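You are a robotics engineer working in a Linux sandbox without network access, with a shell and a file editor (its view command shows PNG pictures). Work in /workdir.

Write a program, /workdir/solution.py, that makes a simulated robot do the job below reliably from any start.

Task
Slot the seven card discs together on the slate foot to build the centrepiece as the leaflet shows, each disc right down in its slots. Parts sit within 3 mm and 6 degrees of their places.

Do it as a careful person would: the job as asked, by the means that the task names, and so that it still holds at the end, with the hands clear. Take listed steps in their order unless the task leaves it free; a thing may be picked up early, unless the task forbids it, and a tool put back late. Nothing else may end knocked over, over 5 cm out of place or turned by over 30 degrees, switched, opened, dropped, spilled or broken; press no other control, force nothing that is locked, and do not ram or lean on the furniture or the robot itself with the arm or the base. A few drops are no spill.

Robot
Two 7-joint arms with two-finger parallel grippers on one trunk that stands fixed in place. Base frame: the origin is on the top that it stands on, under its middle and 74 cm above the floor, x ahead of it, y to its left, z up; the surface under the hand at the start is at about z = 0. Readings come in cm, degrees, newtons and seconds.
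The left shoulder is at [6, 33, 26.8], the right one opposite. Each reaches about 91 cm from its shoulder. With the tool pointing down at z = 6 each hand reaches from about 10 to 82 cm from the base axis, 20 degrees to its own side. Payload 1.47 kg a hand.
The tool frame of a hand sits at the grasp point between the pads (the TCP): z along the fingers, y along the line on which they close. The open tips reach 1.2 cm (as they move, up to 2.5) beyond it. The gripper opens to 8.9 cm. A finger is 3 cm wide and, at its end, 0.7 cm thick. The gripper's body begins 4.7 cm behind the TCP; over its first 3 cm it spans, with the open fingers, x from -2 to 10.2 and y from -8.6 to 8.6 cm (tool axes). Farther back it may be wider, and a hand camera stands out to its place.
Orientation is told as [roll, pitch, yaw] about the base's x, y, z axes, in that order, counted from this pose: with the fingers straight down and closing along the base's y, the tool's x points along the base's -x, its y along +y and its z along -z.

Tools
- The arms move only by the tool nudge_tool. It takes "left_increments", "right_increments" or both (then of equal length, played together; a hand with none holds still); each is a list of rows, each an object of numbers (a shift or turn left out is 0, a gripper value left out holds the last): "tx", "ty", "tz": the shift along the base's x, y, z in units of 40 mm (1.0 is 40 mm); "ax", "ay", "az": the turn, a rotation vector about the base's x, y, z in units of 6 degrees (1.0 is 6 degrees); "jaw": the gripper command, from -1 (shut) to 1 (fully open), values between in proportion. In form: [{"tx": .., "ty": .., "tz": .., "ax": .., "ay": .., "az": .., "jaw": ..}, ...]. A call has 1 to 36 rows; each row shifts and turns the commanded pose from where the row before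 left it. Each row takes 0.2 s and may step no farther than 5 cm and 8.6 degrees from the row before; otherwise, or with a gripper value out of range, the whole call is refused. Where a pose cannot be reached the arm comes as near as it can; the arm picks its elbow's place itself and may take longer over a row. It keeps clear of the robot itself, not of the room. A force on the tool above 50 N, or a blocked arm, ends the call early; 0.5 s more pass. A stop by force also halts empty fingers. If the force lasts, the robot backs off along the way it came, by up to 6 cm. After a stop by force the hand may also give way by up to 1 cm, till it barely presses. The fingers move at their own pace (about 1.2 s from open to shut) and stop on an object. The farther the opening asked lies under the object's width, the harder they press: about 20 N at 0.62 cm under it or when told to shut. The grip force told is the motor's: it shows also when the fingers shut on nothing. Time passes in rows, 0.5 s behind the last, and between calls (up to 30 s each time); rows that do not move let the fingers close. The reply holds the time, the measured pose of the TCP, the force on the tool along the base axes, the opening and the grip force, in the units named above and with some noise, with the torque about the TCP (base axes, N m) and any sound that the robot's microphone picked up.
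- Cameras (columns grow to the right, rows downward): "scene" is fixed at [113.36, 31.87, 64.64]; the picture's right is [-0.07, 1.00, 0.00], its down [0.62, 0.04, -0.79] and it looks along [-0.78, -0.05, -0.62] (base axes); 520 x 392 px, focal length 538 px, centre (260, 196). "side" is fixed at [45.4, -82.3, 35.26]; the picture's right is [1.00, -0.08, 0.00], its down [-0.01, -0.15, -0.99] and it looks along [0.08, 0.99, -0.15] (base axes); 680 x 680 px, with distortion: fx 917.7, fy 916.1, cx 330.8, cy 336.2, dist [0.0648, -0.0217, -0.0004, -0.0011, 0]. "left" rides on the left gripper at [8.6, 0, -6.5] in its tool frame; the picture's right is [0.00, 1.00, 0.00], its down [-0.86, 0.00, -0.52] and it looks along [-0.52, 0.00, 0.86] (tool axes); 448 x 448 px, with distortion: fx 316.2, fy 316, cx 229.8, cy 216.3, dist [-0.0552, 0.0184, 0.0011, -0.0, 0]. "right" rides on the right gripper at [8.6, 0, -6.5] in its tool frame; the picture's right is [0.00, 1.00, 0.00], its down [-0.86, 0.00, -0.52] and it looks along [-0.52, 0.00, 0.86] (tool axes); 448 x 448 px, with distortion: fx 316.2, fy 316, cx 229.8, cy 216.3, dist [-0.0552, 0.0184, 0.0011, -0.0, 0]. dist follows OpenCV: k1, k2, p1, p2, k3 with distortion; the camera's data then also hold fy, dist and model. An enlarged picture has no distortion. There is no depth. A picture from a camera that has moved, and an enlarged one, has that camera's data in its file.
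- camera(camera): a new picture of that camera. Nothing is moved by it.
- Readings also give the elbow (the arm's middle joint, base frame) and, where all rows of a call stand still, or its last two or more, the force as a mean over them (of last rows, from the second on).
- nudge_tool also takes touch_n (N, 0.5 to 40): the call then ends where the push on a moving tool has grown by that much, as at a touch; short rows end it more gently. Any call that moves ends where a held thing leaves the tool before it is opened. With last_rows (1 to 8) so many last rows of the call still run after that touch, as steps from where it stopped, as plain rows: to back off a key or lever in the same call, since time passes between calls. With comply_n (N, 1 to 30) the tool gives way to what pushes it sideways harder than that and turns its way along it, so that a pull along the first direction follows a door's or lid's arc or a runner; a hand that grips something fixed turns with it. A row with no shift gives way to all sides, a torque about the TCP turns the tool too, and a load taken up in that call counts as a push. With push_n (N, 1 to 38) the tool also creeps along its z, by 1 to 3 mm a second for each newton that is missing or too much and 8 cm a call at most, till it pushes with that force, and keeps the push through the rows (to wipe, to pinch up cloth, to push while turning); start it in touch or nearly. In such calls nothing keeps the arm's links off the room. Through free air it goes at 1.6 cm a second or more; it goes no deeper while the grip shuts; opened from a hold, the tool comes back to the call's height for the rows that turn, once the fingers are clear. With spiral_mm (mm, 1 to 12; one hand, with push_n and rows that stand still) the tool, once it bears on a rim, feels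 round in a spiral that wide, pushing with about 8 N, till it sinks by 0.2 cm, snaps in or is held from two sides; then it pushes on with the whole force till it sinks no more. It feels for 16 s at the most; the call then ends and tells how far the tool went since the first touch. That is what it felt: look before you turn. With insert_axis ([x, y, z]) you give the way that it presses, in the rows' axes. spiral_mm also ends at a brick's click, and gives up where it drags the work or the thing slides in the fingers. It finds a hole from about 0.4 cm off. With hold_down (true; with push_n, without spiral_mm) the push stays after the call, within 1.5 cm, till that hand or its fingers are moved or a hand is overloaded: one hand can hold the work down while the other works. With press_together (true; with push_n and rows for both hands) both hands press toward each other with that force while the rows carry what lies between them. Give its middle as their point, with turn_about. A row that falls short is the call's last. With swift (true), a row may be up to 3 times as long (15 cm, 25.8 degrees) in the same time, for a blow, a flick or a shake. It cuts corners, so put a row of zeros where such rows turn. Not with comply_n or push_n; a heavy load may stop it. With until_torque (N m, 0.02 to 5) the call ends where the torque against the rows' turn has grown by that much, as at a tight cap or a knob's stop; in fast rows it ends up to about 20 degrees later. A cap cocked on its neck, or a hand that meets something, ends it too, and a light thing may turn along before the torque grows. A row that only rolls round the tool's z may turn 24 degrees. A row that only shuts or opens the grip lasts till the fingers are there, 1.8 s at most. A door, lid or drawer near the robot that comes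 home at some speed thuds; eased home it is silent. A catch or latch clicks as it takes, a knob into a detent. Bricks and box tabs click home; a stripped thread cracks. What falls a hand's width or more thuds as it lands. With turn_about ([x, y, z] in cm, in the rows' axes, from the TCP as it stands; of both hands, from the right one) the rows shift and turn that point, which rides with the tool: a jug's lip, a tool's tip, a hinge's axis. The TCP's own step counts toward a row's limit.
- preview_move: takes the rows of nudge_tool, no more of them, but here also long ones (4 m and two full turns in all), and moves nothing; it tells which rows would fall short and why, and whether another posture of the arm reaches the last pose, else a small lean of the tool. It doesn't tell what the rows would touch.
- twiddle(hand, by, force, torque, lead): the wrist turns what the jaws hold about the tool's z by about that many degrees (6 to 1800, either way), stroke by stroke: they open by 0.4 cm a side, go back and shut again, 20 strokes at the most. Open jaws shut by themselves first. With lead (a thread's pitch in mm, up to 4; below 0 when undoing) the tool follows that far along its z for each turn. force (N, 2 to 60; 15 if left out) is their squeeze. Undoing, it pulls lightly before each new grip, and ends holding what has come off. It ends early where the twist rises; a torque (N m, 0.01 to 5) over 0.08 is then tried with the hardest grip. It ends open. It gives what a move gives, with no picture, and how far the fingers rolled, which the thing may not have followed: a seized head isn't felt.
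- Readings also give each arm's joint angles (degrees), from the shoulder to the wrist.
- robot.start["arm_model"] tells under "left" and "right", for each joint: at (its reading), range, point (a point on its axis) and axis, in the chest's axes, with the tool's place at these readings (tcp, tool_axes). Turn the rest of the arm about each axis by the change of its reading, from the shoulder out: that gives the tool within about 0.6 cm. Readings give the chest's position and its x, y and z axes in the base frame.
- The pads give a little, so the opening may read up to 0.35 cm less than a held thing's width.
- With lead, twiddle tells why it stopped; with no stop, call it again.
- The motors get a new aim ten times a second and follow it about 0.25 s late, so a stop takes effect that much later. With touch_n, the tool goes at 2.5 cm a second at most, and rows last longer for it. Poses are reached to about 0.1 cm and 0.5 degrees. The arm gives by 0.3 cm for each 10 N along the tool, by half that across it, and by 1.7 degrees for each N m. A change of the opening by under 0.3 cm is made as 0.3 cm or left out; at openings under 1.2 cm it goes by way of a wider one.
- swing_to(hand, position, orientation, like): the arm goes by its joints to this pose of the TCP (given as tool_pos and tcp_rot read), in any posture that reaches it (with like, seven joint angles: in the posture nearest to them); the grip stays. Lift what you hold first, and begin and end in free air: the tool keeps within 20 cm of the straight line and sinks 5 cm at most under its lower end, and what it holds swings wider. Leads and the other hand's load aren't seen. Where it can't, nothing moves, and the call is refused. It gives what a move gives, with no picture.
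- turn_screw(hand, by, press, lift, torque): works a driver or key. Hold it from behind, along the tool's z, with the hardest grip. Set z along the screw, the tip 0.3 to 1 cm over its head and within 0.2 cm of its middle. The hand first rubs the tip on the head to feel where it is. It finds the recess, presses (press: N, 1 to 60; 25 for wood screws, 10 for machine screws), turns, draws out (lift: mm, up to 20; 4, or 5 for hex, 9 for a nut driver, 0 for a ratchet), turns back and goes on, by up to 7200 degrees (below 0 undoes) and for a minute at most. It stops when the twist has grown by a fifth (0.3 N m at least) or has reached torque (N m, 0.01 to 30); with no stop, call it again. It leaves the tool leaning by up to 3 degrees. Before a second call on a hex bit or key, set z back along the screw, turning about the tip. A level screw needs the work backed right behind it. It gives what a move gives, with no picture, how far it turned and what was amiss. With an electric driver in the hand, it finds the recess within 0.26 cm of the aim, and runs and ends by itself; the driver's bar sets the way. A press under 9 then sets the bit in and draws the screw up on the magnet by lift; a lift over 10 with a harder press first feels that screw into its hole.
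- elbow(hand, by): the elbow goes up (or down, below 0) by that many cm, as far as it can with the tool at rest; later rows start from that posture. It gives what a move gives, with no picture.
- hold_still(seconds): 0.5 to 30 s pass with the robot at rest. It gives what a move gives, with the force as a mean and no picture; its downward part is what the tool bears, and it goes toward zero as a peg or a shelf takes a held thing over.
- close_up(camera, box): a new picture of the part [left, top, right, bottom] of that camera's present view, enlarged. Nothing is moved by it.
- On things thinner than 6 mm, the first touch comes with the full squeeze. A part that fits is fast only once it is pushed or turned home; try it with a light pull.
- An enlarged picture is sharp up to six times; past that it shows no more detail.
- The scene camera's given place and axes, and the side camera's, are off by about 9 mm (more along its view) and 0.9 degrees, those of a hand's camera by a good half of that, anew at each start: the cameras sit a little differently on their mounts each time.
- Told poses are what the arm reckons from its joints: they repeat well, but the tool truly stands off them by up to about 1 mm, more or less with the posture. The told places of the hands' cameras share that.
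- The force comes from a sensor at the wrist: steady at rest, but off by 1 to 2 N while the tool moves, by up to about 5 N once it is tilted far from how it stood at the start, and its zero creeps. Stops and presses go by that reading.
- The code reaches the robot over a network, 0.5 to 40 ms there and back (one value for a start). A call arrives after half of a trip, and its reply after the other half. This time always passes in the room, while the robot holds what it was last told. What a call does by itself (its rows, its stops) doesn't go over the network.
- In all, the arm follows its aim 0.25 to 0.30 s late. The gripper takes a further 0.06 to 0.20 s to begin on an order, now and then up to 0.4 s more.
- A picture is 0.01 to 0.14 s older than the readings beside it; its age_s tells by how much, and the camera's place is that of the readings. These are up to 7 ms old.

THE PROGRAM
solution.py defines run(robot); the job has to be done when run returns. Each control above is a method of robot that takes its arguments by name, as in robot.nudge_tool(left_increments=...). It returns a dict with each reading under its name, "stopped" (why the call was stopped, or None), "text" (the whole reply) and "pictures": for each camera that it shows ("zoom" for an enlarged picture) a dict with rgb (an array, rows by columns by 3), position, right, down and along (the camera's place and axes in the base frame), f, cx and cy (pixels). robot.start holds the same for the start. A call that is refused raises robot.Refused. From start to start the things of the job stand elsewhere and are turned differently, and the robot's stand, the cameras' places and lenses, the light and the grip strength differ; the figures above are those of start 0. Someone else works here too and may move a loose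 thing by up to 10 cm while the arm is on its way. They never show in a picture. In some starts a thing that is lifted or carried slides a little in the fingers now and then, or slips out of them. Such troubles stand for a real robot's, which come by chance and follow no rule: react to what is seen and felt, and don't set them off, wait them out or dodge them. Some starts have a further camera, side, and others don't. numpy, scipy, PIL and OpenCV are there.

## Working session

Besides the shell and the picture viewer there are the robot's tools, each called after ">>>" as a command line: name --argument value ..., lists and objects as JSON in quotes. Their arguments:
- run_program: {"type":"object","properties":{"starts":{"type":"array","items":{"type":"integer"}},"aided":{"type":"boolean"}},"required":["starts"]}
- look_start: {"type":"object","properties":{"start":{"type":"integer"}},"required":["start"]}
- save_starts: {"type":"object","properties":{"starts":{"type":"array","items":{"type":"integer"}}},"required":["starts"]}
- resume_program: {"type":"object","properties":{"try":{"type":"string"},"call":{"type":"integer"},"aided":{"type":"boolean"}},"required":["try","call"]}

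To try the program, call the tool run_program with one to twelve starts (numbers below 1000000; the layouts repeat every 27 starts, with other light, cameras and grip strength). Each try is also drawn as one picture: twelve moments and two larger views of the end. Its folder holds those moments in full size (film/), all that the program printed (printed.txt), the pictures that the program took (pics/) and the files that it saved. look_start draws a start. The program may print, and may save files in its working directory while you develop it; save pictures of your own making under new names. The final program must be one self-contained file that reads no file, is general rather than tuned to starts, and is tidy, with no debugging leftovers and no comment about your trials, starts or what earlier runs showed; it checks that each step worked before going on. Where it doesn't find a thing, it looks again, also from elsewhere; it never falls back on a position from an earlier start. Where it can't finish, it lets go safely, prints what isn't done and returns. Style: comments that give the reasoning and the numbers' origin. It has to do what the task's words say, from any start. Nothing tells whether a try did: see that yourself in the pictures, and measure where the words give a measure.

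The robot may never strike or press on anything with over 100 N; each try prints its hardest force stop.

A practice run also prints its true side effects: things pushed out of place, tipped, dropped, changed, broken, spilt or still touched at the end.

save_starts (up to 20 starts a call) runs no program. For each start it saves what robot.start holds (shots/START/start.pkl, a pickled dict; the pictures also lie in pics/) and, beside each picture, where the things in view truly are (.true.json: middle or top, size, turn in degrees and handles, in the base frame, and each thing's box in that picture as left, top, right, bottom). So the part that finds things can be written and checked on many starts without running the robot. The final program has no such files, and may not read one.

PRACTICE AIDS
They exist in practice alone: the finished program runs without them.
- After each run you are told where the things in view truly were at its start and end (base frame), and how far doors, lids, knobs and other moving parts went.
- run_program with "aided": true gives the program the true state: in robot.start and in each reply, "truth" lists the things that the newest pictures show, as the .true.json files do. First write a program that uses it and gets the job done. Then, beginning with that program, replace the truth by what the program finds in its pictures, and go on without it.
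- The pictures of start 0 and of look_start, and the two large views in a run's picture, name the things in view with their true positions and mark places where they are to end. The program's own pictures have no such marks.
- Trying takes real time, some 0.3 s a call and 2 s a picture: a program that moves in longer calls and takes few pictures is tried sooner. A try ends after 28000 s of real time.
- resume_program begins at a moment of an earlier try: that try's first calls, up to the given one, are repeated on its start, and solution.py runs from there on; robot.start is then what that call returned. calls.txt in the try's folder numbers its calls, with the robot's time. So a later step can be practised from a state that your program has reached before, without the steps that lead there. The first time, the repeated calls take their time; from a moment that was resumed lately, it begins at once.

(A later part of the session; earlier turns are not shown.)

View /workdir/view/m.jpg

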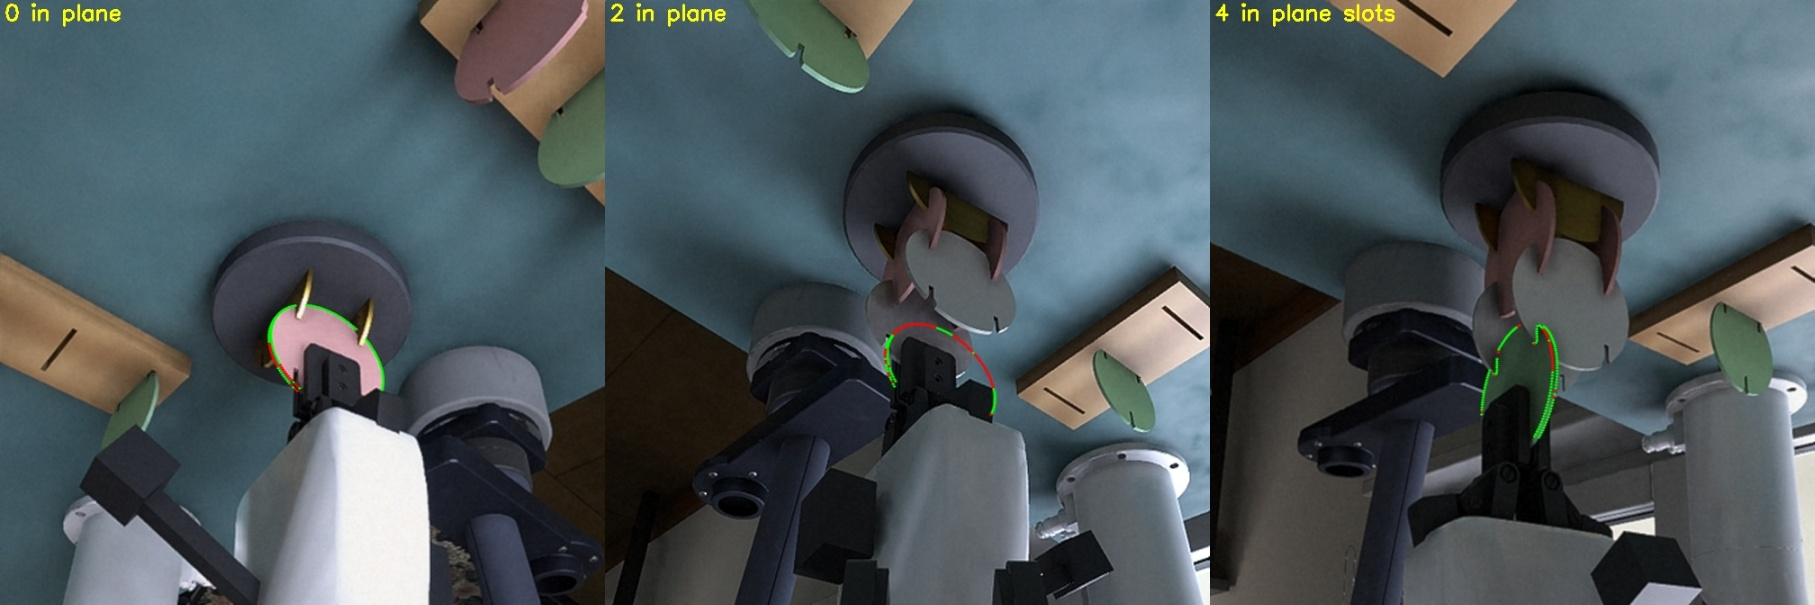

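```bash
cd /workdir && ls src dev && wc -l src/*.py && cat src/a_head.py src/b_*.py
```

```text
dev:
aid.py
bot1.py
calls.py
common.py
ds1.py
held.pkl
k0.py
kin.py
lay.py
lib0.py
ls.py
mk.sh
mont.py
replay.py
rp.py
slips.py
sm.sh
solution_022.py
src_020
src_022
t1.py
t10.py
t11.py
t12.py
t13.py
t14.py
t15.py
t16.py
t2.py
t3.py
t4.py
t5.py
t6.py
t7.py
t8.py
t9.py
t_cal.py
t_inplane.py
t_over.py
tail.py
world.py
x1.py
x2.py
x3.py

src:
a_head.py
b_shapes.py
c_arm.py
d_fit.py
e_plan.py
f_body.py
g_find.py
h_measure.py
i_holds.py
j_job.py
    94 src/a_head.py
   270 src/b_shapes.py
   127 src/c_arm.py
   200 src/d_fit.py
   165 src/e_plan.py
   291 src/f_body.py
   232 src/g_find.py
   106 src/h_measure.py
   172 src/i_holds.py
   683 src/j_job.py
  2340 total
"""Build the slotted-disc centrepiece on its slate foot.

Lengths are in cm, angles in degrees, poses are 4x4 matrices in the robot's base frame.
"""
import contextlib
import heapq
import itertools
import math
from collections import namedtuple

import cv2
import numpy as np
from scipy.optimize import least_squares, linear_sum_assignment
from scipy.spatial import ConvexHull
from scipy.spatial.distance import cdist
from scipy.spatial.transform import Rotation

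HANDS = ("left", "right")
RANDOM = np.random.default_rng(0)


class Trouble(Exception):
    """A step that did not work out."""


class NoWay(Trouble):
    """An arm cannot get to where it is wanted."""


class Bump(Trouble):
    """An arm has met something where the way should have been clear."""


class Missing(Trouble):
    """A thing is not where it was last seen."""

    def __init__(self, thing):
        super().__init__(f"the {thing.name} is not where it was")
        self.thing = thing


class Astray(Trouble):
    """A disc is neither in its rack, nor in the fingers, nor in its seat."""

    def __init__(self, disc, near, how):
        super().__init__(f"a {disc.colour} disc {how}")
        self.disc, self.near = disc, near


# ---------------------------------------------------------------- poses

def pose(x=0.0, y=0.0, z=0.0, yaw=0.0, spin=0.0, lean=0.0):
    """A shift, then turns about z (yaw), the new x (lean) and the new y (spin)."""
    T = np.eye(4)
    T[:3, :3] = Rotation.from_euler("ZXY", [yaw, lean, spin], degrees=True).as_matrix()
    T[:3, 3] = x, y, z
    return T


def angles(T):
    """The yaw, spin and lean of a pose."""
    yaw, lean, spin = Rotation.from_matrix(T[:3, :3]).as_euler("ZXY", degrees=True)
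    return yaw, spin, lean


def twist(v):
    """The pose for a shift v[:3] and a rotation vector v[3:]."""
    T = np.eye(4)
    T[:3, :3] = cv2.Rodrigues(np.radians(np.asarray(v[3:], float)))[0]
    T[:3, 3] = v[:3]
    return T


def rotvec(R):
    return Rotation.from_matrix(R[:3, :3]).as_rotvec(degrees=True)


def inv(T):
    return np.linalg.inv(T)


def carry(T, points):
    return np.asarray(points, float) @ T[:3, :3].T + T[:3, 3]


def unit(v):
    return v / np.maximum(np.linalg.norm(v, axis=-1, keepdims=True), 1e-12)


def wrap(angle, period=360.0):
    return (angle + period / 2) % period - period / 2


DOWN = np.diag([-1.0, 1.0, -1.0, 1.0])      # the tool's axes at roll = pitch = yaw = 0


# ---------------------------------------------------------------- the parts' shapes

# Sizes of the kit, measured in enlarged pictures.
RADIUS, THICK = 3.5, 0.25       # a disc; the foot's two brass fins are halves of one
HALF_SPAN = 2.0                 # a slot's distance from the disc's upright middle line
ROOTS = {HALF_SPAN: 1.8, 0.0: 2.2}      # how far from the disc's level middle line a slot ends, by its place
SLOT_HALF = 0.15
FLARE_HALF, FLARE_DEPTH = 0.30, 0.33
FOOT_RADIUS, FOOT_TOP = 6.0, 2.0
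RACK_WIDTH, RACK_TOP, RACK_PITCH, RACK_END = 7.0, 1.6, 5.5, 2.0
RACK_DISC_Z = 4.2               # height of a disc's middle while it stands in a rack


class Plate:
    """An outline in the x-z plane, anticlockwise, made thick along y."""

    def __init__(self, outline, thick, spacing=0.12):
        self.half = thick / 2
        a = np.array(outline, float)
        step = np.roll(a, -1, 0) - a
        ahead = np.insert(unit(step), 1, 0, axis=1)
        across = np.array([0.0, 1.0, 0.0])
        outward = np.cross(across, ahead)
        edges = []              # point, direction, the two faces that meet there, whether they form a corner
        for i, (x, z) in enumerate(a):
            count = max(1, round(math.hypot(*step[i]) / spacing))
            for s, side in itertools.product((np.arange(count) + 0.5) / count, (-1, 1)):
                point = x + s * step[i, 0], side * self.half, z + s * step[i, 1]
                edges.append((point, ahead[i], side * across, outward[i], True))
            count = max(2, round(thick / spacing))
            for s in (np.arange(count) + 1.0) / (count + 1) - 0.5:
                edges.append(((x, s * thick, z), across, outward[i - 1], outward[i], outward[i - 1] @ outward[i] < 0.9))
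        self.points, self.directions, self.face_a, self.face_b, self.sharp = (np.array(e) for e in zip(*edges))
        self.low, self.high = np.insert(a.min(0), 1, -self.half), np.insert(a.max(0), 1, self.half)
        self.cell = np.ptp(a, axis=0).max() / 700
        self.solid = np.zeros((702, 702), np.uint8)
        cv2.fillPoly(self.solid, [np.rint((a - a.min(0)) / self.cell).astype(np.int32)], 1)
        self.solid = cv2.erode(self.solid, np.ones((3, 3)))

    def hides(self, eye, points):
        """Which points lie behind this plate as seen from the eye (all in the plate's frame)."""
        ray = points - eye
        ray[np.abs(ray) < 1e-9] = 1e-9
        ends = (self.low + 0.005 - eye) / ray, (self.high - 0.005 - eye) / ray
        enter = np.maximum(np.minimum(*ends).max(1), 0)
        leave = np.minimum(np.maximum(*ends).min(1), 1 - 0.03 / np.linalg.norm(ray, axis=1))
        hidden = enter < leave
        t = np.linspace(enter[hidden], leave[hidden], 9)
        at = np.rint((eye + t[..., None] * ray[hidden] - self.low) / self.cell).astype(int)
        hidden[hidden] = self.solid[at[..., 2], at[..., 0]].any(0)
        return hidden

    def showing(self, eye):
        """Which edge points lie on an outline or on a corner that faces the eye."""
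        a, b = (np.sum((eye - self.points) * face, 1) > 0 for face in (self.face_a, self.face_b))
        return (a != b) | (a & self.sharp)


def rim(x):
    """Height of a disc's rim above its middle at x."""
    return math.sqrt(RADIUS ** 2 - x * x)


def half_outline(slots):
    """The upper half of a disc, from right to left, with a flared slot at each x in slots."""
    def arc(x0, x1):
        a0, a1 = math.acos(x0 / RADIUS), math.acos(x1 / RADIUS)
        return [(RADIUS * math.cos(a), RADIUS * math.sin(a)) for a in np.linspace(a0, a1, 2 + int((a1 - a0) / 0.04))]

    points, start = [], RADIUS
    for x in sorted(slots, reverse=True):
        neck = rim(x) - FLARE_DEPTH
        walls = []
        for side in (1, -1):
            wall = [(x + side * SLOT_HALF, ROOTS[abs(x)]), (x + side * SLOT_HALF, neck)]
            # The flare widens until it meets the rim, or else goes on straight up to it.
            flare = np.linspace(wall[1], (x + side * FLARE_HALF, rim(x)), 60)
            end_x, end_z = flare[np.hypot(*flare.T) < RADIUS][-1]
            if rim(end_x) - end_z > 0.02:
                wall.append((end_x, end_z))
            walls.append(wall + [(end_x, rim(end_x))])
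        points += arc(start, walls[0][-1][0])[:-1] + walls[0][::-1] + walls[1][:-1]
        start = walls[1][-1][0]
    return points + arc(start, -RADIUS)


def disc_plate(top_slots):
    lower = [(-x, -z) for x, z in half_outline((-HALF_SPAN, HALF_SPAN))]
    return Plate(half_outline(top_slots)[:-1] + lower[:-1], THICK)


def box_plate(x0, x1, z0, z1, thick, spacing=0.3):
    return Plate([(x0, z0), (x1, z0), (x1, z1), (x0, z1)], thick, spacing)


def round_plate(radius, thick, spacing):
    a = np.linspace(0, 2 * math.pi, round(2 * math.pi * radius / spacing), endpoint=False)
    return Plate(radius * np.c_[np.cos(a), np.sin(a)], thick, spacing)


PAIR = (-HALF_SPAN, HALF_SPAN)
DISC = {"pink": disc_plate(PAIR), "grey": disc_plate(PAIR), "green": disc_plate((0.0,)), "gold": disc_plate(())}
FIN = Plate(half_outline(PAIR), THICK)
BLANK = round_plate(RADIUS, THICK, 0.14)        # a disc without slots, for when its spin is not known
SLATE = round_plate(FOOT_RADIUS, FOOT_TOP, 0.6)

LEVELS = ("pink", "pink", "grey", "grey", "green", "green", "gold")      # the leaflet's order
LEAFLET_WIDTH, LEAFLET_TOP = 42.0, 26.5
LEAFLET_FRONT, LEAFLET_RIDGE, LEAFLET_BACK = -9.65, 3.75, 9.65          # along its y; it faces -y


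def seats():
    """Where the discs belong, in the foot's frame: each level across the last, root on root."""
    found, z = [], FOOT_TOP
    for level in range(3):
        z += 2 * ROOTS[HALF_SPAN]
        found += [pose(z=z, yaw=90 * (level + 1)) @ pose(y=side) for side in PAIR]
    return found + [pose(z=z + ROOTS[0] + ROOTS[HALF_SPAN])]


def symmetries(colour):
    """The turns that leave a disc as it was; pink and grey ones are slotted alike above and below."""
    flips = [pose(), pose(yaw=180)]
    return flips + [flip @ pose(spin=180) for flip in flips if colour in ("pink", "grey")]


# A solid is a pose with half sizes: three for a box, or radius and half thickness for a cylinder along y.
DISC_SOLID = (RADIUS, THICK / 2)


def distance(points, solids):
    """How far points lie from the nearest solid; below 0 inside one."""
    found = np.full(points.shape[:-1], np.inf)
    for T, half in solids:
        offsets = np.abs((points - T[:3, 3]) @ T[:3, :3])
        if len(half) == 2:
            offsets = np.stack([np.hypot(offsets[..., 0], offsets[..., 2]), offsets[..., 1]], axis=-1)
        beyond = offsets - half
        found = np.minimum(found, np.linalg.norm(np.maximum(beyond, 0), axis=-1) + np.minimum(beyond.max(-1), 0))
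    return found


def ring(radius, count, y=0.0):
    """Points on a circle about y."""
    a = np.arange(count) * 2 * math.pi / count
    return np.c_[radius * np.sin(a), np.full(count, y), radius * np.cos(a)]


def corners(solids):
    """Points that span the solids."""
    signs = np.array(list(itertools.product((-1, 1), repeat=3)))
    return np.vstack([carry(T, signs * half if len(half) == 3 else np.vstack([ring(half[0], 20, y) for y in (-half[1], half[1])]))
                      for T, half in solids])


class Part:
    """A plate that belongs to a thing."""

    def __init__(self, plate, place, colour=None):
        self.plate, self.place, self.colour = plate, place, colour


class Thing:
    """Something that stands on the table; T is its pose, or None while that is not known."""

    def __init__(self, name, parts, bodies=(), screens=()):
        self.name, self.parts, self.T = name, parts, None
        self.bodies = bodies        # (place, half sizes, paint) of the solids that are no discs
        self.screens = screens      # parts that hide others, but whose own edges are too faint to go by

    def laid_out(self, T=None):
        return [(part.plate, (self.T if T is None else T) @ part.place) for part in self.parts]

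    def plates(self, without=None):
        return [(part.plate, self.T @ part.place) for part in (*self.parts, *self.screens) if part is not without]

    def discs(self):
        return [part for part in self.parts if part.colour]

    def painted_solids(self, T=None, without=None):
        own = [*self.bodies, *((disc.place, DISC_SOLID, disc.colour) for disc in self.discs() if disc is not without)]
        return [((self.T if T is None else T) @ place, half, paint) for place, half, paint in own]

    def solids(self, T=None, without=None):
        return [solid[:2] for solid in self.painted_solids(T, without)]

    def outline(self):
        """Boxes round the parts whose edges are fitted."""
        return [(T @ pose(*(plate.high + plate.low) / 2), (plate.high - plate.low) / 2) for plate, T in self.laid_out()]

    def top(self):
        return corners(self.solids())[:, 2].max()

    def ledges(self):
        """Poses along its low edges that a disc can lean on, with x pointing outwards."""
        return []


class Tower(Thing):
    """The foot and the discs that are on it so far."""

    least_support = 0.55        # the share of its edges that a picture has to show if it is there

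    def __init__(self):
        fins = [Part(FIN, pose(y=side, z=FOOT_TOP)) for side in PAIR]
        slate = Part(SLATE, pose(z=FOOT_TOP / 2, lean=90))
        bodies = [(fin.place, DISC_SOLID, "brass") for fin in fins] + [(slate.place, (FOOT_RADIUS, FOOT_TOP / 2), "slate")]
        super().__init__("foot", fins, bodies, [slate])

    def ledges(self):
        return [self.T @ pose(yaw=yaw) @ pose(FOOT_RADIUS, 0, FOOT_TOP) for yaw in range(0, 360, 20)]

    def free_seats(self):
        """The empty seats of the lowest level that has any."""
        empty = [seat for seat in seats() if all(np.linalg.norm((seat - part.place)[:3, 3]) > 1 for part in self.parts)]
        return [seat for seat in empty if seat[2, 3] < empty[0][2, 3] + 1]

    def bearers(self, seat):
        """The two parts that a seat rests on."""
        return [part for part in self.parts if part.place[2, 3] < seat[2, 3] - 1][-2:]


class Rack(Thing):
    """A board with a row of grooves, along its y, for the discs."""

    least_support = 0.4         # the board's own edges are faint

    def __init__(self, count):
        self.length = RACK_PITCH * (count - 1) + 2 * RACK_END
        board = Part(box_plate(-RACK_WIDTH / 2, RACK_WIDTH / 2, 0, RACK_TOP, self.length), pose())
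        # Until their colours are known the discs are taken as plain ones.
        discs = [Part(DISC["gold"], pose(y=RACK_PITCH * (i - (count - 1) / 2), z=RACK_DISC_Z), "gold") for i in range(count)]
        super().__init__(f"rack for {count}", [board] + discs,
                         [(pose(z=RACK_TOP / 2), (RACK_WIDTH / 2, self.length / 2, RACK_TOP / 2), "wood")])

    def ledges(self):
        span = self.length / 2 - RACK_END - RACK_PITCH / 2
        half = [pose(RACK_WIDTH / 2, y, RACK_TOP) for y in np.arange(-span, span + 1, RACK_PITCH / 2)]
        half.append(pose(0, self.length / 2, RACK_TOP, 90))
        return [self.T @ pose(yaw=yaw) @ ledge for yaw in (0, 180) for ledge in half]


class Leaflet(Thing):
    """A card folded like a tent."""

    def __init__(self):
        side = [(LEAFLET_FRONT, 0), (LEAFLET_BACK, 0), (LEAFLET_RIDGE, LEAFLET_TOP)]
        # Two panels, each taken 2 cm thicker and larger than it is, as its place is only known roughly.
        panels = [(pose(y=(foot + LEAFLET_RIDGE) / 2, z=LEAFLET_TOP / 2,
                        lean=math.degrees(math.atan2(foot - LEAFLET_RIDGE, LEAFLET_TOP))),
                   (LEAFLET_WIDTH / 2 + 1, 1, math.hypot(foot - LEAFLET_RIDGE, LEAFLET_TOP) / 2 + 1), "paper")
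                  for foot in (LEAFLET_FRONT, LEAFLET_BACK)]
        super().__init__("leaflet", [Part(Plate(side, LEAFLET_WIDTH, 1.0), pose(yaw=90))], panels)


class Stray(Thing):
    """A disc that has got loose; it may lie, lean or stand anyhow."""

    def __init__(self, disc, near, T=None):
        disc.place = pose()
        super().__init__(f"loose {disc.colour} disc", [disc])
        self.near, self.T = near, T     # near: where it was last known to be


def seated(disc, offset):
    """Whether a disc's pose in a seat's frame is within the task's 3 mm and 6 degrees, less what pictures may be off."""
    turned = min(np.linalg.norm(rotvec(offset @ same)) for same in symmetries(disc.colour))
    return np.linalg.norm(offset[:3, 3]) < 0.25 and turned < 5
```

```bash
cd /workdir && cat src/c_arm.py src/d_fit.py
```

```text
# ---------------------------------------------------------------- the arms' geometry

def balls(a, b, radius, count):
    """Spheres (x, y, z, radius) strung from a to b."""
    return [(*p, radius) for p in np.linspace(a, b, count)]


# Points on the seven joint axes and the TCP, from the shoulder, with all joints at zero
# (robot.start["arm_model"] turned back to zero).  Joints 1, 3, 5, 7 then turn about z and
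# the others about y; the left arm is the right one's mirror image.
JOINTS = np.array([[0, 0, 0], [0, 0, 0], [0, 0, 29.3], [5.25, 0, 29.3],
                   [-2.5, 0, 63.55], [-2.5, 0, 63.55], [-10.1, 0, 73.25]])
TCP_AT_ZERO = pose(-10.1, 0, 88.24, yaw=180)
# Spheres that cover the column and links 1 to 6 in that posture, sized from side views.
LINK_BALLS = [balls((0, 0, -24), (0, 0, -11), 5.0, 4),
              balls((0, 0, -6), (0, 0, 0), 5.2, 2),
              balls((0, 6, 0), (0, 6, 7), 5.2, 2) + balls((0, 4, 13), (0, 0, 19), 4.8, 2),
              balls((0, 0, 23), (5.25, 0, 29.3), 5.0, 2),
              balls((5.25, -6, 29.3), (1, -5.5, 37), 4.8, 3) + balls((-2.5, -2, 44), (-2.5, 0, 50), 4.5, 2),
              balls((-2.5, 0, 54), (-2.5, 5, 63.5), 4.3, 3),
              balls((-2.5, 0, 63.5), (-10.1, 0, 63.5), 4.5, 2) + [(-10.1, 0, 69, 4.3)]]
# The same in the tool's frame: gripper body, camera and its stalk, and the box opposite.
PALM_BALLS = (balls((0, -2, -9), (0, 2, -9), 3.8, 2) + [(0, 0, -14, 4.5)]
              + [(9.7, 0, -7.6, 2.3), (6, 0, -10.5, 1.5), (-4.7, 0, -11, 2.5)])
LOAD_BALL = (0, 0, 3.0, 4.2)      # the fingers and a disc, even one that has slid down by 1
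# The trunk between the arms, in the base frame: socket, bracket and the mast leaning back.
TRUNK_BALLS = np.array([(0, 0, 3, 5), (0, 0, 8, 4.5), (5.3, 0, 11.3, 2.8), (-5, 0, 12, 4.5)]
                       + balls((-1, 0, 14), (-16, 0, 80), 2.5, 14))
FULL_OPENING = 8.9


def tip_reach(opening):
    """How far the fingertips lie beyond the TCP: on their 5.5 cm links they go from 1.2 (open) to 2.5."""
    return 1.2 + math.sqrt(5.5 ** 2 - (3.55 - (FULL_OPENING - opening) / 2) ** 2) - 4.2


def hand_balls(opening):
    """Spheres that cover a hand closely, for work between the discs: tips, pads, finger roots, links and palm."""
    tip, pad = tip_reach(opening), opening / 2
    finger = [(x, pad + radius, tip - back, radius)
              for radius, backs, count in ((0.4, (0.4, 1.0), 5), (0.85, (1.9, 2.8), 3), (1.4, (4.4,), 2))
              for back in backs for x in np.linspace(-1, 1, count) * max(1.55 - radius, 0.5)]
    finger += balls((0, pad + 2.4, tip - 6.1), (0, 3.5, -9), 2.0, 3)[:2]
    return np.array(finger + [(x, -y, z, radius) for x, y, z, radius in finger] + PALM_BALLS)


def turn(axis, degrees):
    """Rotation matrices about x, y or z (axis 0, 1, 2) for an array of angles."""
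    K = np.cross(np.eye(3), np.eye(3)[axis])
    a = np.radians(degrees)[..., None, None]
    return np.eye(3) + np.sin(a) * K + (1 - np.cos(a)) * (K @ K)


class Arm:
    """Forward and inverse kinematics of one arm, for many postures at once."""

    def __init__(self, model, chest):
        self.low, self.high = np.array(model["range"]).T
        self.shoulder = np.add(chest, model["point"][0])
        self.mirror = np.sign(model["axis"][0][2])
        self.signs = np.where(np.arange(7) % 2, 1.0, self.mirror)
        self.cover(FULL_OPENING)

    def cover(self, opening):
        """Lay out the spheres for this opening; the last one takes in the fingers and a disc in them."""
        knuckle = opening / 2 + 2.6
        links = LINK_BALLS + [PALM_BALLS + balls((0, -knuckle, -4.7), (0, knuckle, -4.7), 2.2, 2) + [LOAD_BALL]]
        self.link = np.array([i for i, link in enumerate(links) for _ in link])
        self.local = np.array([(x, y * self.mirror, z, 1) for link in links for x, y, z, _ in link])
        self.radii = np.array([ball[3] for link in links for ball in link])

    def frames(self, q):
        """Poses of the column, links 1 to 6 and the tool: (postures, 8, 4, 4)."""
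        q = np.atleast_2d(q) * self.signs
        T = np.tile(pose(*self.shoulder), (len(q), 8, 1, 1))
        for i in range(7):
            step = np.tile(np.eye(4), (len(q), 1, 1))
            step[:, :3, :3] = turn(1 if i % 2 else 2, q[:, i])
            step[:, :3, 3] = JOINTS[i] - step[:, :3, :3] @ JOINTS[i]
            T[:, i + 1] = T[:, i] @ step
        T[:, 7] = T[:, 7] @ TCP_AT_ZERO
        return T

    def tool(self, q):
        return self.frames(q)[0, 7]

    def centres(self, q):
        """Where the covering spheres are: (postures, spheres, 3)."""
        return np.einsum("nsij,sj->nsi", self.frames(q)[:, self.link, :3], self.local)

    def postures(self, T):
        """All postures that put the tool at T, with joint 7 as the free parameter."""
        q7 = np.arange(-170.0, 170.0, 0.5)
        R6 = (T @ inv(TCP_AT_ZERO))[:3, :3] @ turn(2, -q7)
        wrist = T[:3, 3] - self.shoulder - R6 @ (TCP_AT_ZERO[:3, 3] - JOINTS[4])
        upper, fore = JOINTS[3], JOINTS[4] - JOINTS[3]
        with np.errstate(invalid="ignore"):
            # The wrist's distance from the shoulder fixes the elbow's bend.
            cos = (np.sum(wrist ** 2, 1) - upper @ upper - fore @ fore) / (2 * math.hypot(*upper) * math.hypot(*fore))
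            q4 = np.degrees(np.arccos(cos) + math.atan2(upper[0], upper[2]) - math.atan2(fore[0], fore[2]))
            # The line from shoulder to wrist, seen from link 4 and from link 6, gives joints 5 and 6.
            v = turn(1, -q4) @ upper + fore
            w = np.einsum("nji,nj->ni", R6, wrist)
            bend = np.degrees(np.arcsin(-w[:, 1] / v[:, 0]))
        found = []
        for q5 in (bend, wrap(180 - bend)):
            q6 = wrap(np.degrees(np.arctan2(np.cos(np.radians(q5)) * v[:, 0], v[:, 2]) - np.arctan2(w[:, 0], w[:, 2])))
            R3 = R6 @ turn(1, -q6) @ turn(2, -q5) @ turn(1, -q4)
            for s in (1, -1):
                q1 = np.degrees(np.arctan2(s * R3[:, 1, 2], s * R3[:, 0, 2]))
                q2 = s * np.degrees(np.arccos(np.clip(R3[:, 2, 2], -1, 1)))
                q3 = np.degrees(np.arctan2(s * R3[:, 2, 1], -s * R3[:, 2, 0]))
                found.append(np.c_[q1, q2, q3, q4, q5, q6, q7] * self.signs)
        q = np.vstack(found)
        return q[np.all((q > self.low + 3) & (q < self.high - 3), axis=1)]

    def strain(self, q):
        """How awkward postures are: twisted out of the upright plane, stretched, or near a joint's stop.

        A hand that is folded back meets the forearm from about -50 degrees of joint 6 on.
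        """
        twisted = np.abs(q[:, 2]) / 15 + np.abs(wrap(q[:, 4], 180)) / 15 + 3 * (np.abs(q[:, 4]) > 90)
        stretched = np.maximum(50 - q[:, 3], 0) ** 2 / 150 + np.maximum(-15 - q[:, 5], 0) ** 2 / 15
        cramped = np.sum(np.maximum(30 - np.minimum(q - self.low, self.high - q), 0) ** 2, 1) / 150
        return twisted + stretched + cramped + np.maximum(np.abs(q[:, 6]) - 90, 0) ** 2 / 1000


# ---------------------------------------------------------------- fitting shapes to pictures

class View:
    """A picture, freed of lens distortion, with its camera (x right, y down, z along the view)."""

    def __init__(self, picture):
        self.f, self.centre = picture["f"], np.array([picture["cx"], picture["cy"]])
        self.rgb = np.ascontiguousarray(picture["rgb"], np.uint8)
        if "dist" in picture:
            lens = [np.array([[self.f, 0, self.centre[0] - 0.5], [0, fy, self.centre[1] - 0.5], [0, 0, 1]])
                    for fy in (picture["fy"], self.f)]
            self.rgb = cv2.undistort(self.rgb, lens[0], np.array(picture["dist"], float), None, lens[1])
        self.size = np.array(self.rgb.shape[1::-1])
        self.camera = np.eye(4)
        self.camera[:3, :3] = Rotation.from_matrix(np.c_[picture["right"], picture["down"], picture["along"]]).as_matrix()
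        self.camera[:3, 3] = picture["position"]
        self.in_front = []          # (plate, pose) of things that only hide others, like the fingers
        # The square root evens out edges in shadow and in light.
        self.smooth = cv2.GaussianBlur(16 * np.sqrt(self.rgb.astype(np.float32) + 12), (0, 0), 0.9)
        self.slopes = [cv2.Sobel(self.smooth, cv2.CV_32F, dx, 1 - dx, scale=1 / 8) for dx in (1, 0)]
        self.steepness = np.sqrt(np.sum(self.slopes[0] ** 2 + self.slopes[1] ** 2, 2)) + 1e-6
        self.grain = max(0.4, float(np.median(self.steepness)))     # most pixels lie on no edge

    def project(self, points):
        q = carry(inv(self.camera), points)
        return self.centre - 0.5 + self.f * q[..., :2] / np.maximum(q[..., 2:], 1e-3)

    def rays(self, pixels):
        return unit(np.c_[(pixels + 0.5 - self.centre) / self.f, np.ones(len(pixels))] @ self.camera[:3, :3].T)

    def inside(self, pixels, margin=3):
        return np.all((pixels >= margin) & (pixels < self.size - 1 - margin), axis=-1)

    def shadow(self, points):
        """The mask of the pixels that a convex body with these corners covers."""
        mask = np.zeros(self.rgb.shape[:2], np.uint8)
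        points = points[carry(inv(self.camera), points)[:, 2] > 1]
        if len(points):
            cv2.fillConvexPoly(mask, cv2.convexHull(np.rint(self.project(points)).astype(np.int32)), 1)
        return mask

    def blank(self, spheres):
        """Note which pixels are open: those off the border that show no finger and none of the robot's spheres."""
        self.open = np.pad(np.ones(self.size[::-1] - 2, np.uint8), 1)
        depths = carry(inv(self.camera), spheres[:, :3])[:, 2]
        for pixel, depth, radius in zip(self.project(spheres[:, :3]), depths, spheres[:, 3]):
            if depth > radius + 1:
                cv2.circle(self.open, np.rint(pixel).astype(int), round(self.f * radius / depth), 0, -1)
        for plate, T in self.in_front:
            self.open &= 1 - self.shadow(carry(T, plate.points))

    def pixels_per_cm(self, point):
        return self.f / np.linalg.norm(point - self.camera[:3, 3])

    def edges(self, plate, T, others=()):
        """Points of a plate's edges that show here (plate's frame), and their normals in the picture."""
        eye = self.camera[:3, 3]
        index = np.flatnonzero(plate.showing(carry(inv(T), eye)))
        index = index[self.inside(self.project(carry(T, plate.points[index])))]
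        for other, where in [(plate, T), *others, *self.in_front]:
            index = index[~other.hides(carry(inv(where), eye), carry(inv(where) @ T, plate.points[index]))]
        points = plate.points[index]
        along = self.project(carry(T, points + 0.01 * plate.directions[index])) - self.project(carry(T, points))
        # An edge that points at the camera shrinks to nothing and has no normal.
        long_enough = np.linalg.norm(along, axis=1) > 0.002 * self.pixels_per_cm(T[:3, 3])
        return points[long_enough], unit(along[long_enough])[:, ::-1] * [1, -1]

    def certainty(self, steepness):
        """0 for a change of colour that grain could make, rising to 1 for a clear edge."""
        return np.clip((steepness - 1.6 * self.grain) / (2 + 2 * self.grain), 0, 1)

    def nearest_edge(self, pixels, normals, reach):
        """Distance along each normal to the likeliest edge, and that edge's certainty."""
        if not len(pixels):
            return np.zeros(0), np.zeros(0)
        grid = (pixels[:, None, None] + np.arange(-reach - 2, reach + 3)[:, None, None] * normals[:, None, None]
                + np.arange(-1, 2)[:, None] * (normals[:, ::-1] * [1, -1])[:, None, None]).astype(np.float32)
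        colours = cv2.remap(self.smooth, grid.reshape(len(pixels), -1, 2), None, cv2.INTER_LINEAR,
                            borderMode=cv2.BORDER_REPLICATE).reshape(*grid.shape[:3], 3).mean(2)
        g = np.linalg.norm(colours[:, 2:] - colours[:, :-2], axis=2) / 2
        before, here, after = g[:, :-2], g[:, 1:-1], g[:, 2:]
        offsets = np.arange(-reach, reach + 1) + 0.5 * (before - after) / np.minimum(before - 2 * here + after, -1e-6)
        weight = np.where((here >= before) & (here > after), self.certainty(here), 0)
        best = np.argmax(weight * np.exp(-1.5 * np.minimum(np.abs(offsets) / reach, 3) ** 2), axis=1)
        rows = np.arange(len(pixels))
        return np.where(weight[rows, best] > 0, offsets[rows, best], 0), weight[rows, best]

    def edge_maps(self, tolerance):
        """For eight directions, how much of such an edge lies within so many pixels."""
        size = 2 * int(tolerance / 2) + 1
        maps = []
        for a in np.arange(8) * math.pi / 8:
            g = np.linalg.norm(self.slopes[0] * math.cos(a) + self.slopes[1] * math.sin(a), axis=2)
            g = cv2.dilate(cv2.blur(self.certainty(g) * (g / self.steepness) ** 8, (3, 3)), np.ones((size, size)))
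            maps.append(cv2.GaussianBlur(g, (0, 0), max(0.5, tolerance / 2)))
        return np.array(maps)


class Fit:
    """Lays a model on pictures.

    layout(x) gives the model as a list of (plate, pose) for parameters x that are within about
    `spread` of zero.  `others` only hide parts of it.  cameras(x), if given, moves the views too.
    """

    def __init__(self, views, layout, spread, others=(), cameras=None):
        self.views, self.layout, self.others, self.cameras = views, layout, list(others), cameras
        self.spread = np.array(spread, float)
        self.x = np.zeros(len(spread))

    def parts(self, x):
        if self.cameras:
            for view, camera in zip(self.views, self.cameras(x)):
                view.camera = camera
        return self.layout(x)

    def linearise(self):
        """The model's edge points in all views, and how their pixels move with the parameters."""
        parts = self.parts(self.x)
        groups = [(k, i, *view.edges(plate, T, parts[:i] + parts[i + 1:] + self.others))
                  for k, view in enumerate(self.views) for i, (plate, T) in enumerate(parts)]

        def pixels(x):
            poses = [T for _, T in self.parts(x)]
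            return np.vstack([self.views[k].project(carry(poses[i], points)) for k, i, points, _ in groups])

        moved = np.stack([pixels(self.x + d) for d in np.diag(self.spread / 1000)], axis=-1)
        self.pixels = pixels(self.x)
        self.slope = (moved - self.pixels[..., None]) * 1000
        self.points, self.normals = (np.vstack([g[j] for g in groups]) for j in (2, 3))
        self.view_of, self.part_of = (np.concatenate([np.full(len(g[2]), g[j]) for g in groups]) for j in (0, 1))
        self.across = np.einsum("ni,nij->nj", self.normals, self.slope)

    def search(self, share=1.0, beam=12):
        """Try the whole range of the parameters, coarse to fine, keeping the best few at each scale."""
        self.linearise()
        if len(self.pixels) < 10:
            return self
        some = slice(None, None, 1 + len(self.pixels) // 400)
        pixels, slope, view_of = self.pixels[some], self.slope[some] * share, self.view_of[some]
        direction = np.rint(np.arctan2(*self.normals[some].T[::-1]) * 8 / math.pi).astype(int) % 8
        # Step along the combinations of parameters that move the edges independently, each by a like number of pixels.
        _, gain, axes = np.linalg.svd(self.across * share / math.sqrt(len(self.across)), full_matrices=False)
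        gain, reach = np.maximum(gain, 1e-6), np.abs(axes).sum(1)
        step = 1.5
        while np.prod(2 * np.rint(gain * reach / step) + 1) > 30000:
            step *= 2
        tries, counts = np.zeros((1, len(self.x))), np.rint(gain * reach / step)
        while step > 1:
            around = np.array(list(itertools.product(*(np.arange(-c, c + 1) for c in counts)))) * step / gain @ axes
            tries = np.unique((tries[:, None] + around).reshape(-1, len(self.x)).round(6), axis=0)
            tries = tries[np.abs(tries).max(1) <= max(1.15, np.abs(tries).max(1).min())]
            score = np.zeros(len(tries))
            for k, view in enumerate(self.views):
                own, maps = view_of == k, view.edge_maps(1.3 * step)
                for rows in np.array_split(np.arange(len(tries)), 1 + len(tries) // 2000):
                    at = np.clip(pixels[own] + np.moveaxis(slope[own] @ tries[rows].T, -1, 0) + 0.5, 0, view.size - 1).astype(int)
                    score[rows] += maps[direction[own], at[..., 1], at[..., 0]].sum(1)
            tries = tries[np.argsort(-score)[:beam]]
            step /= 2
            counts = np.minimum(np.rint(gain * reach / step), 1)
        self.x = self.x + tries[0] * share * self.spread
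        return self

    def match(self, reach):
        self.linearise()
        self.offsets, self.weights = np.zeros((2, len(self.pixels)))
        for k, view in enumerate(self.views):
            own = self.view_of == k
            self.offsets[own], self.weights[own] = view.nearest_edge(self.pixels[own], self.normals[own], reach)
        self.hits = (self.weights > 0.1) & (np.abs(self.offsets) < 1.3)

    def refine(self, reaches=(5, 4, 3, 2, 2)):
        """Robust least squares on the distances to the nearest edges."""
        for reach in reaches:
            self.match(reach)
            step = np.zeros(len(self.x))
            for _ in range(6):
                # Far misses belong to other edges and count for little.
                w = self.weights / (1 + ((self.across @ step - self.offsets) / (reach / 2.5)) ** 2) ** 2
                normal = (self.across.T * w) @ self.across + np.eye(len(step))
                step = np.linalg.solve(normal, (self.across.T * w) @ self.offsets - self.x / self.spread)
            self.x = self.x + step * self.spread
        self.match(2)
        return self

    def support(self, part=None, view=None):
        """The share of the showing edge points that lie on an edge of the picture."""
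        own = (self.part_of == part if part is not None else True) & (self.view_of == view if view is not None else True)
        own = np.broadcast_to(own, self.weights.shape)
        return np.sum(self.hits & own) / max(own.sum(), 20)

    def least_support(self):
        return min(self.support(view=k) for k in range(len(self.views)))

    def tally(self):
        """Edge points that are in the pictures, less those that are not: it tells one outline from another."""
        return 2 * self.hits.sum() - len(self.hits)
```

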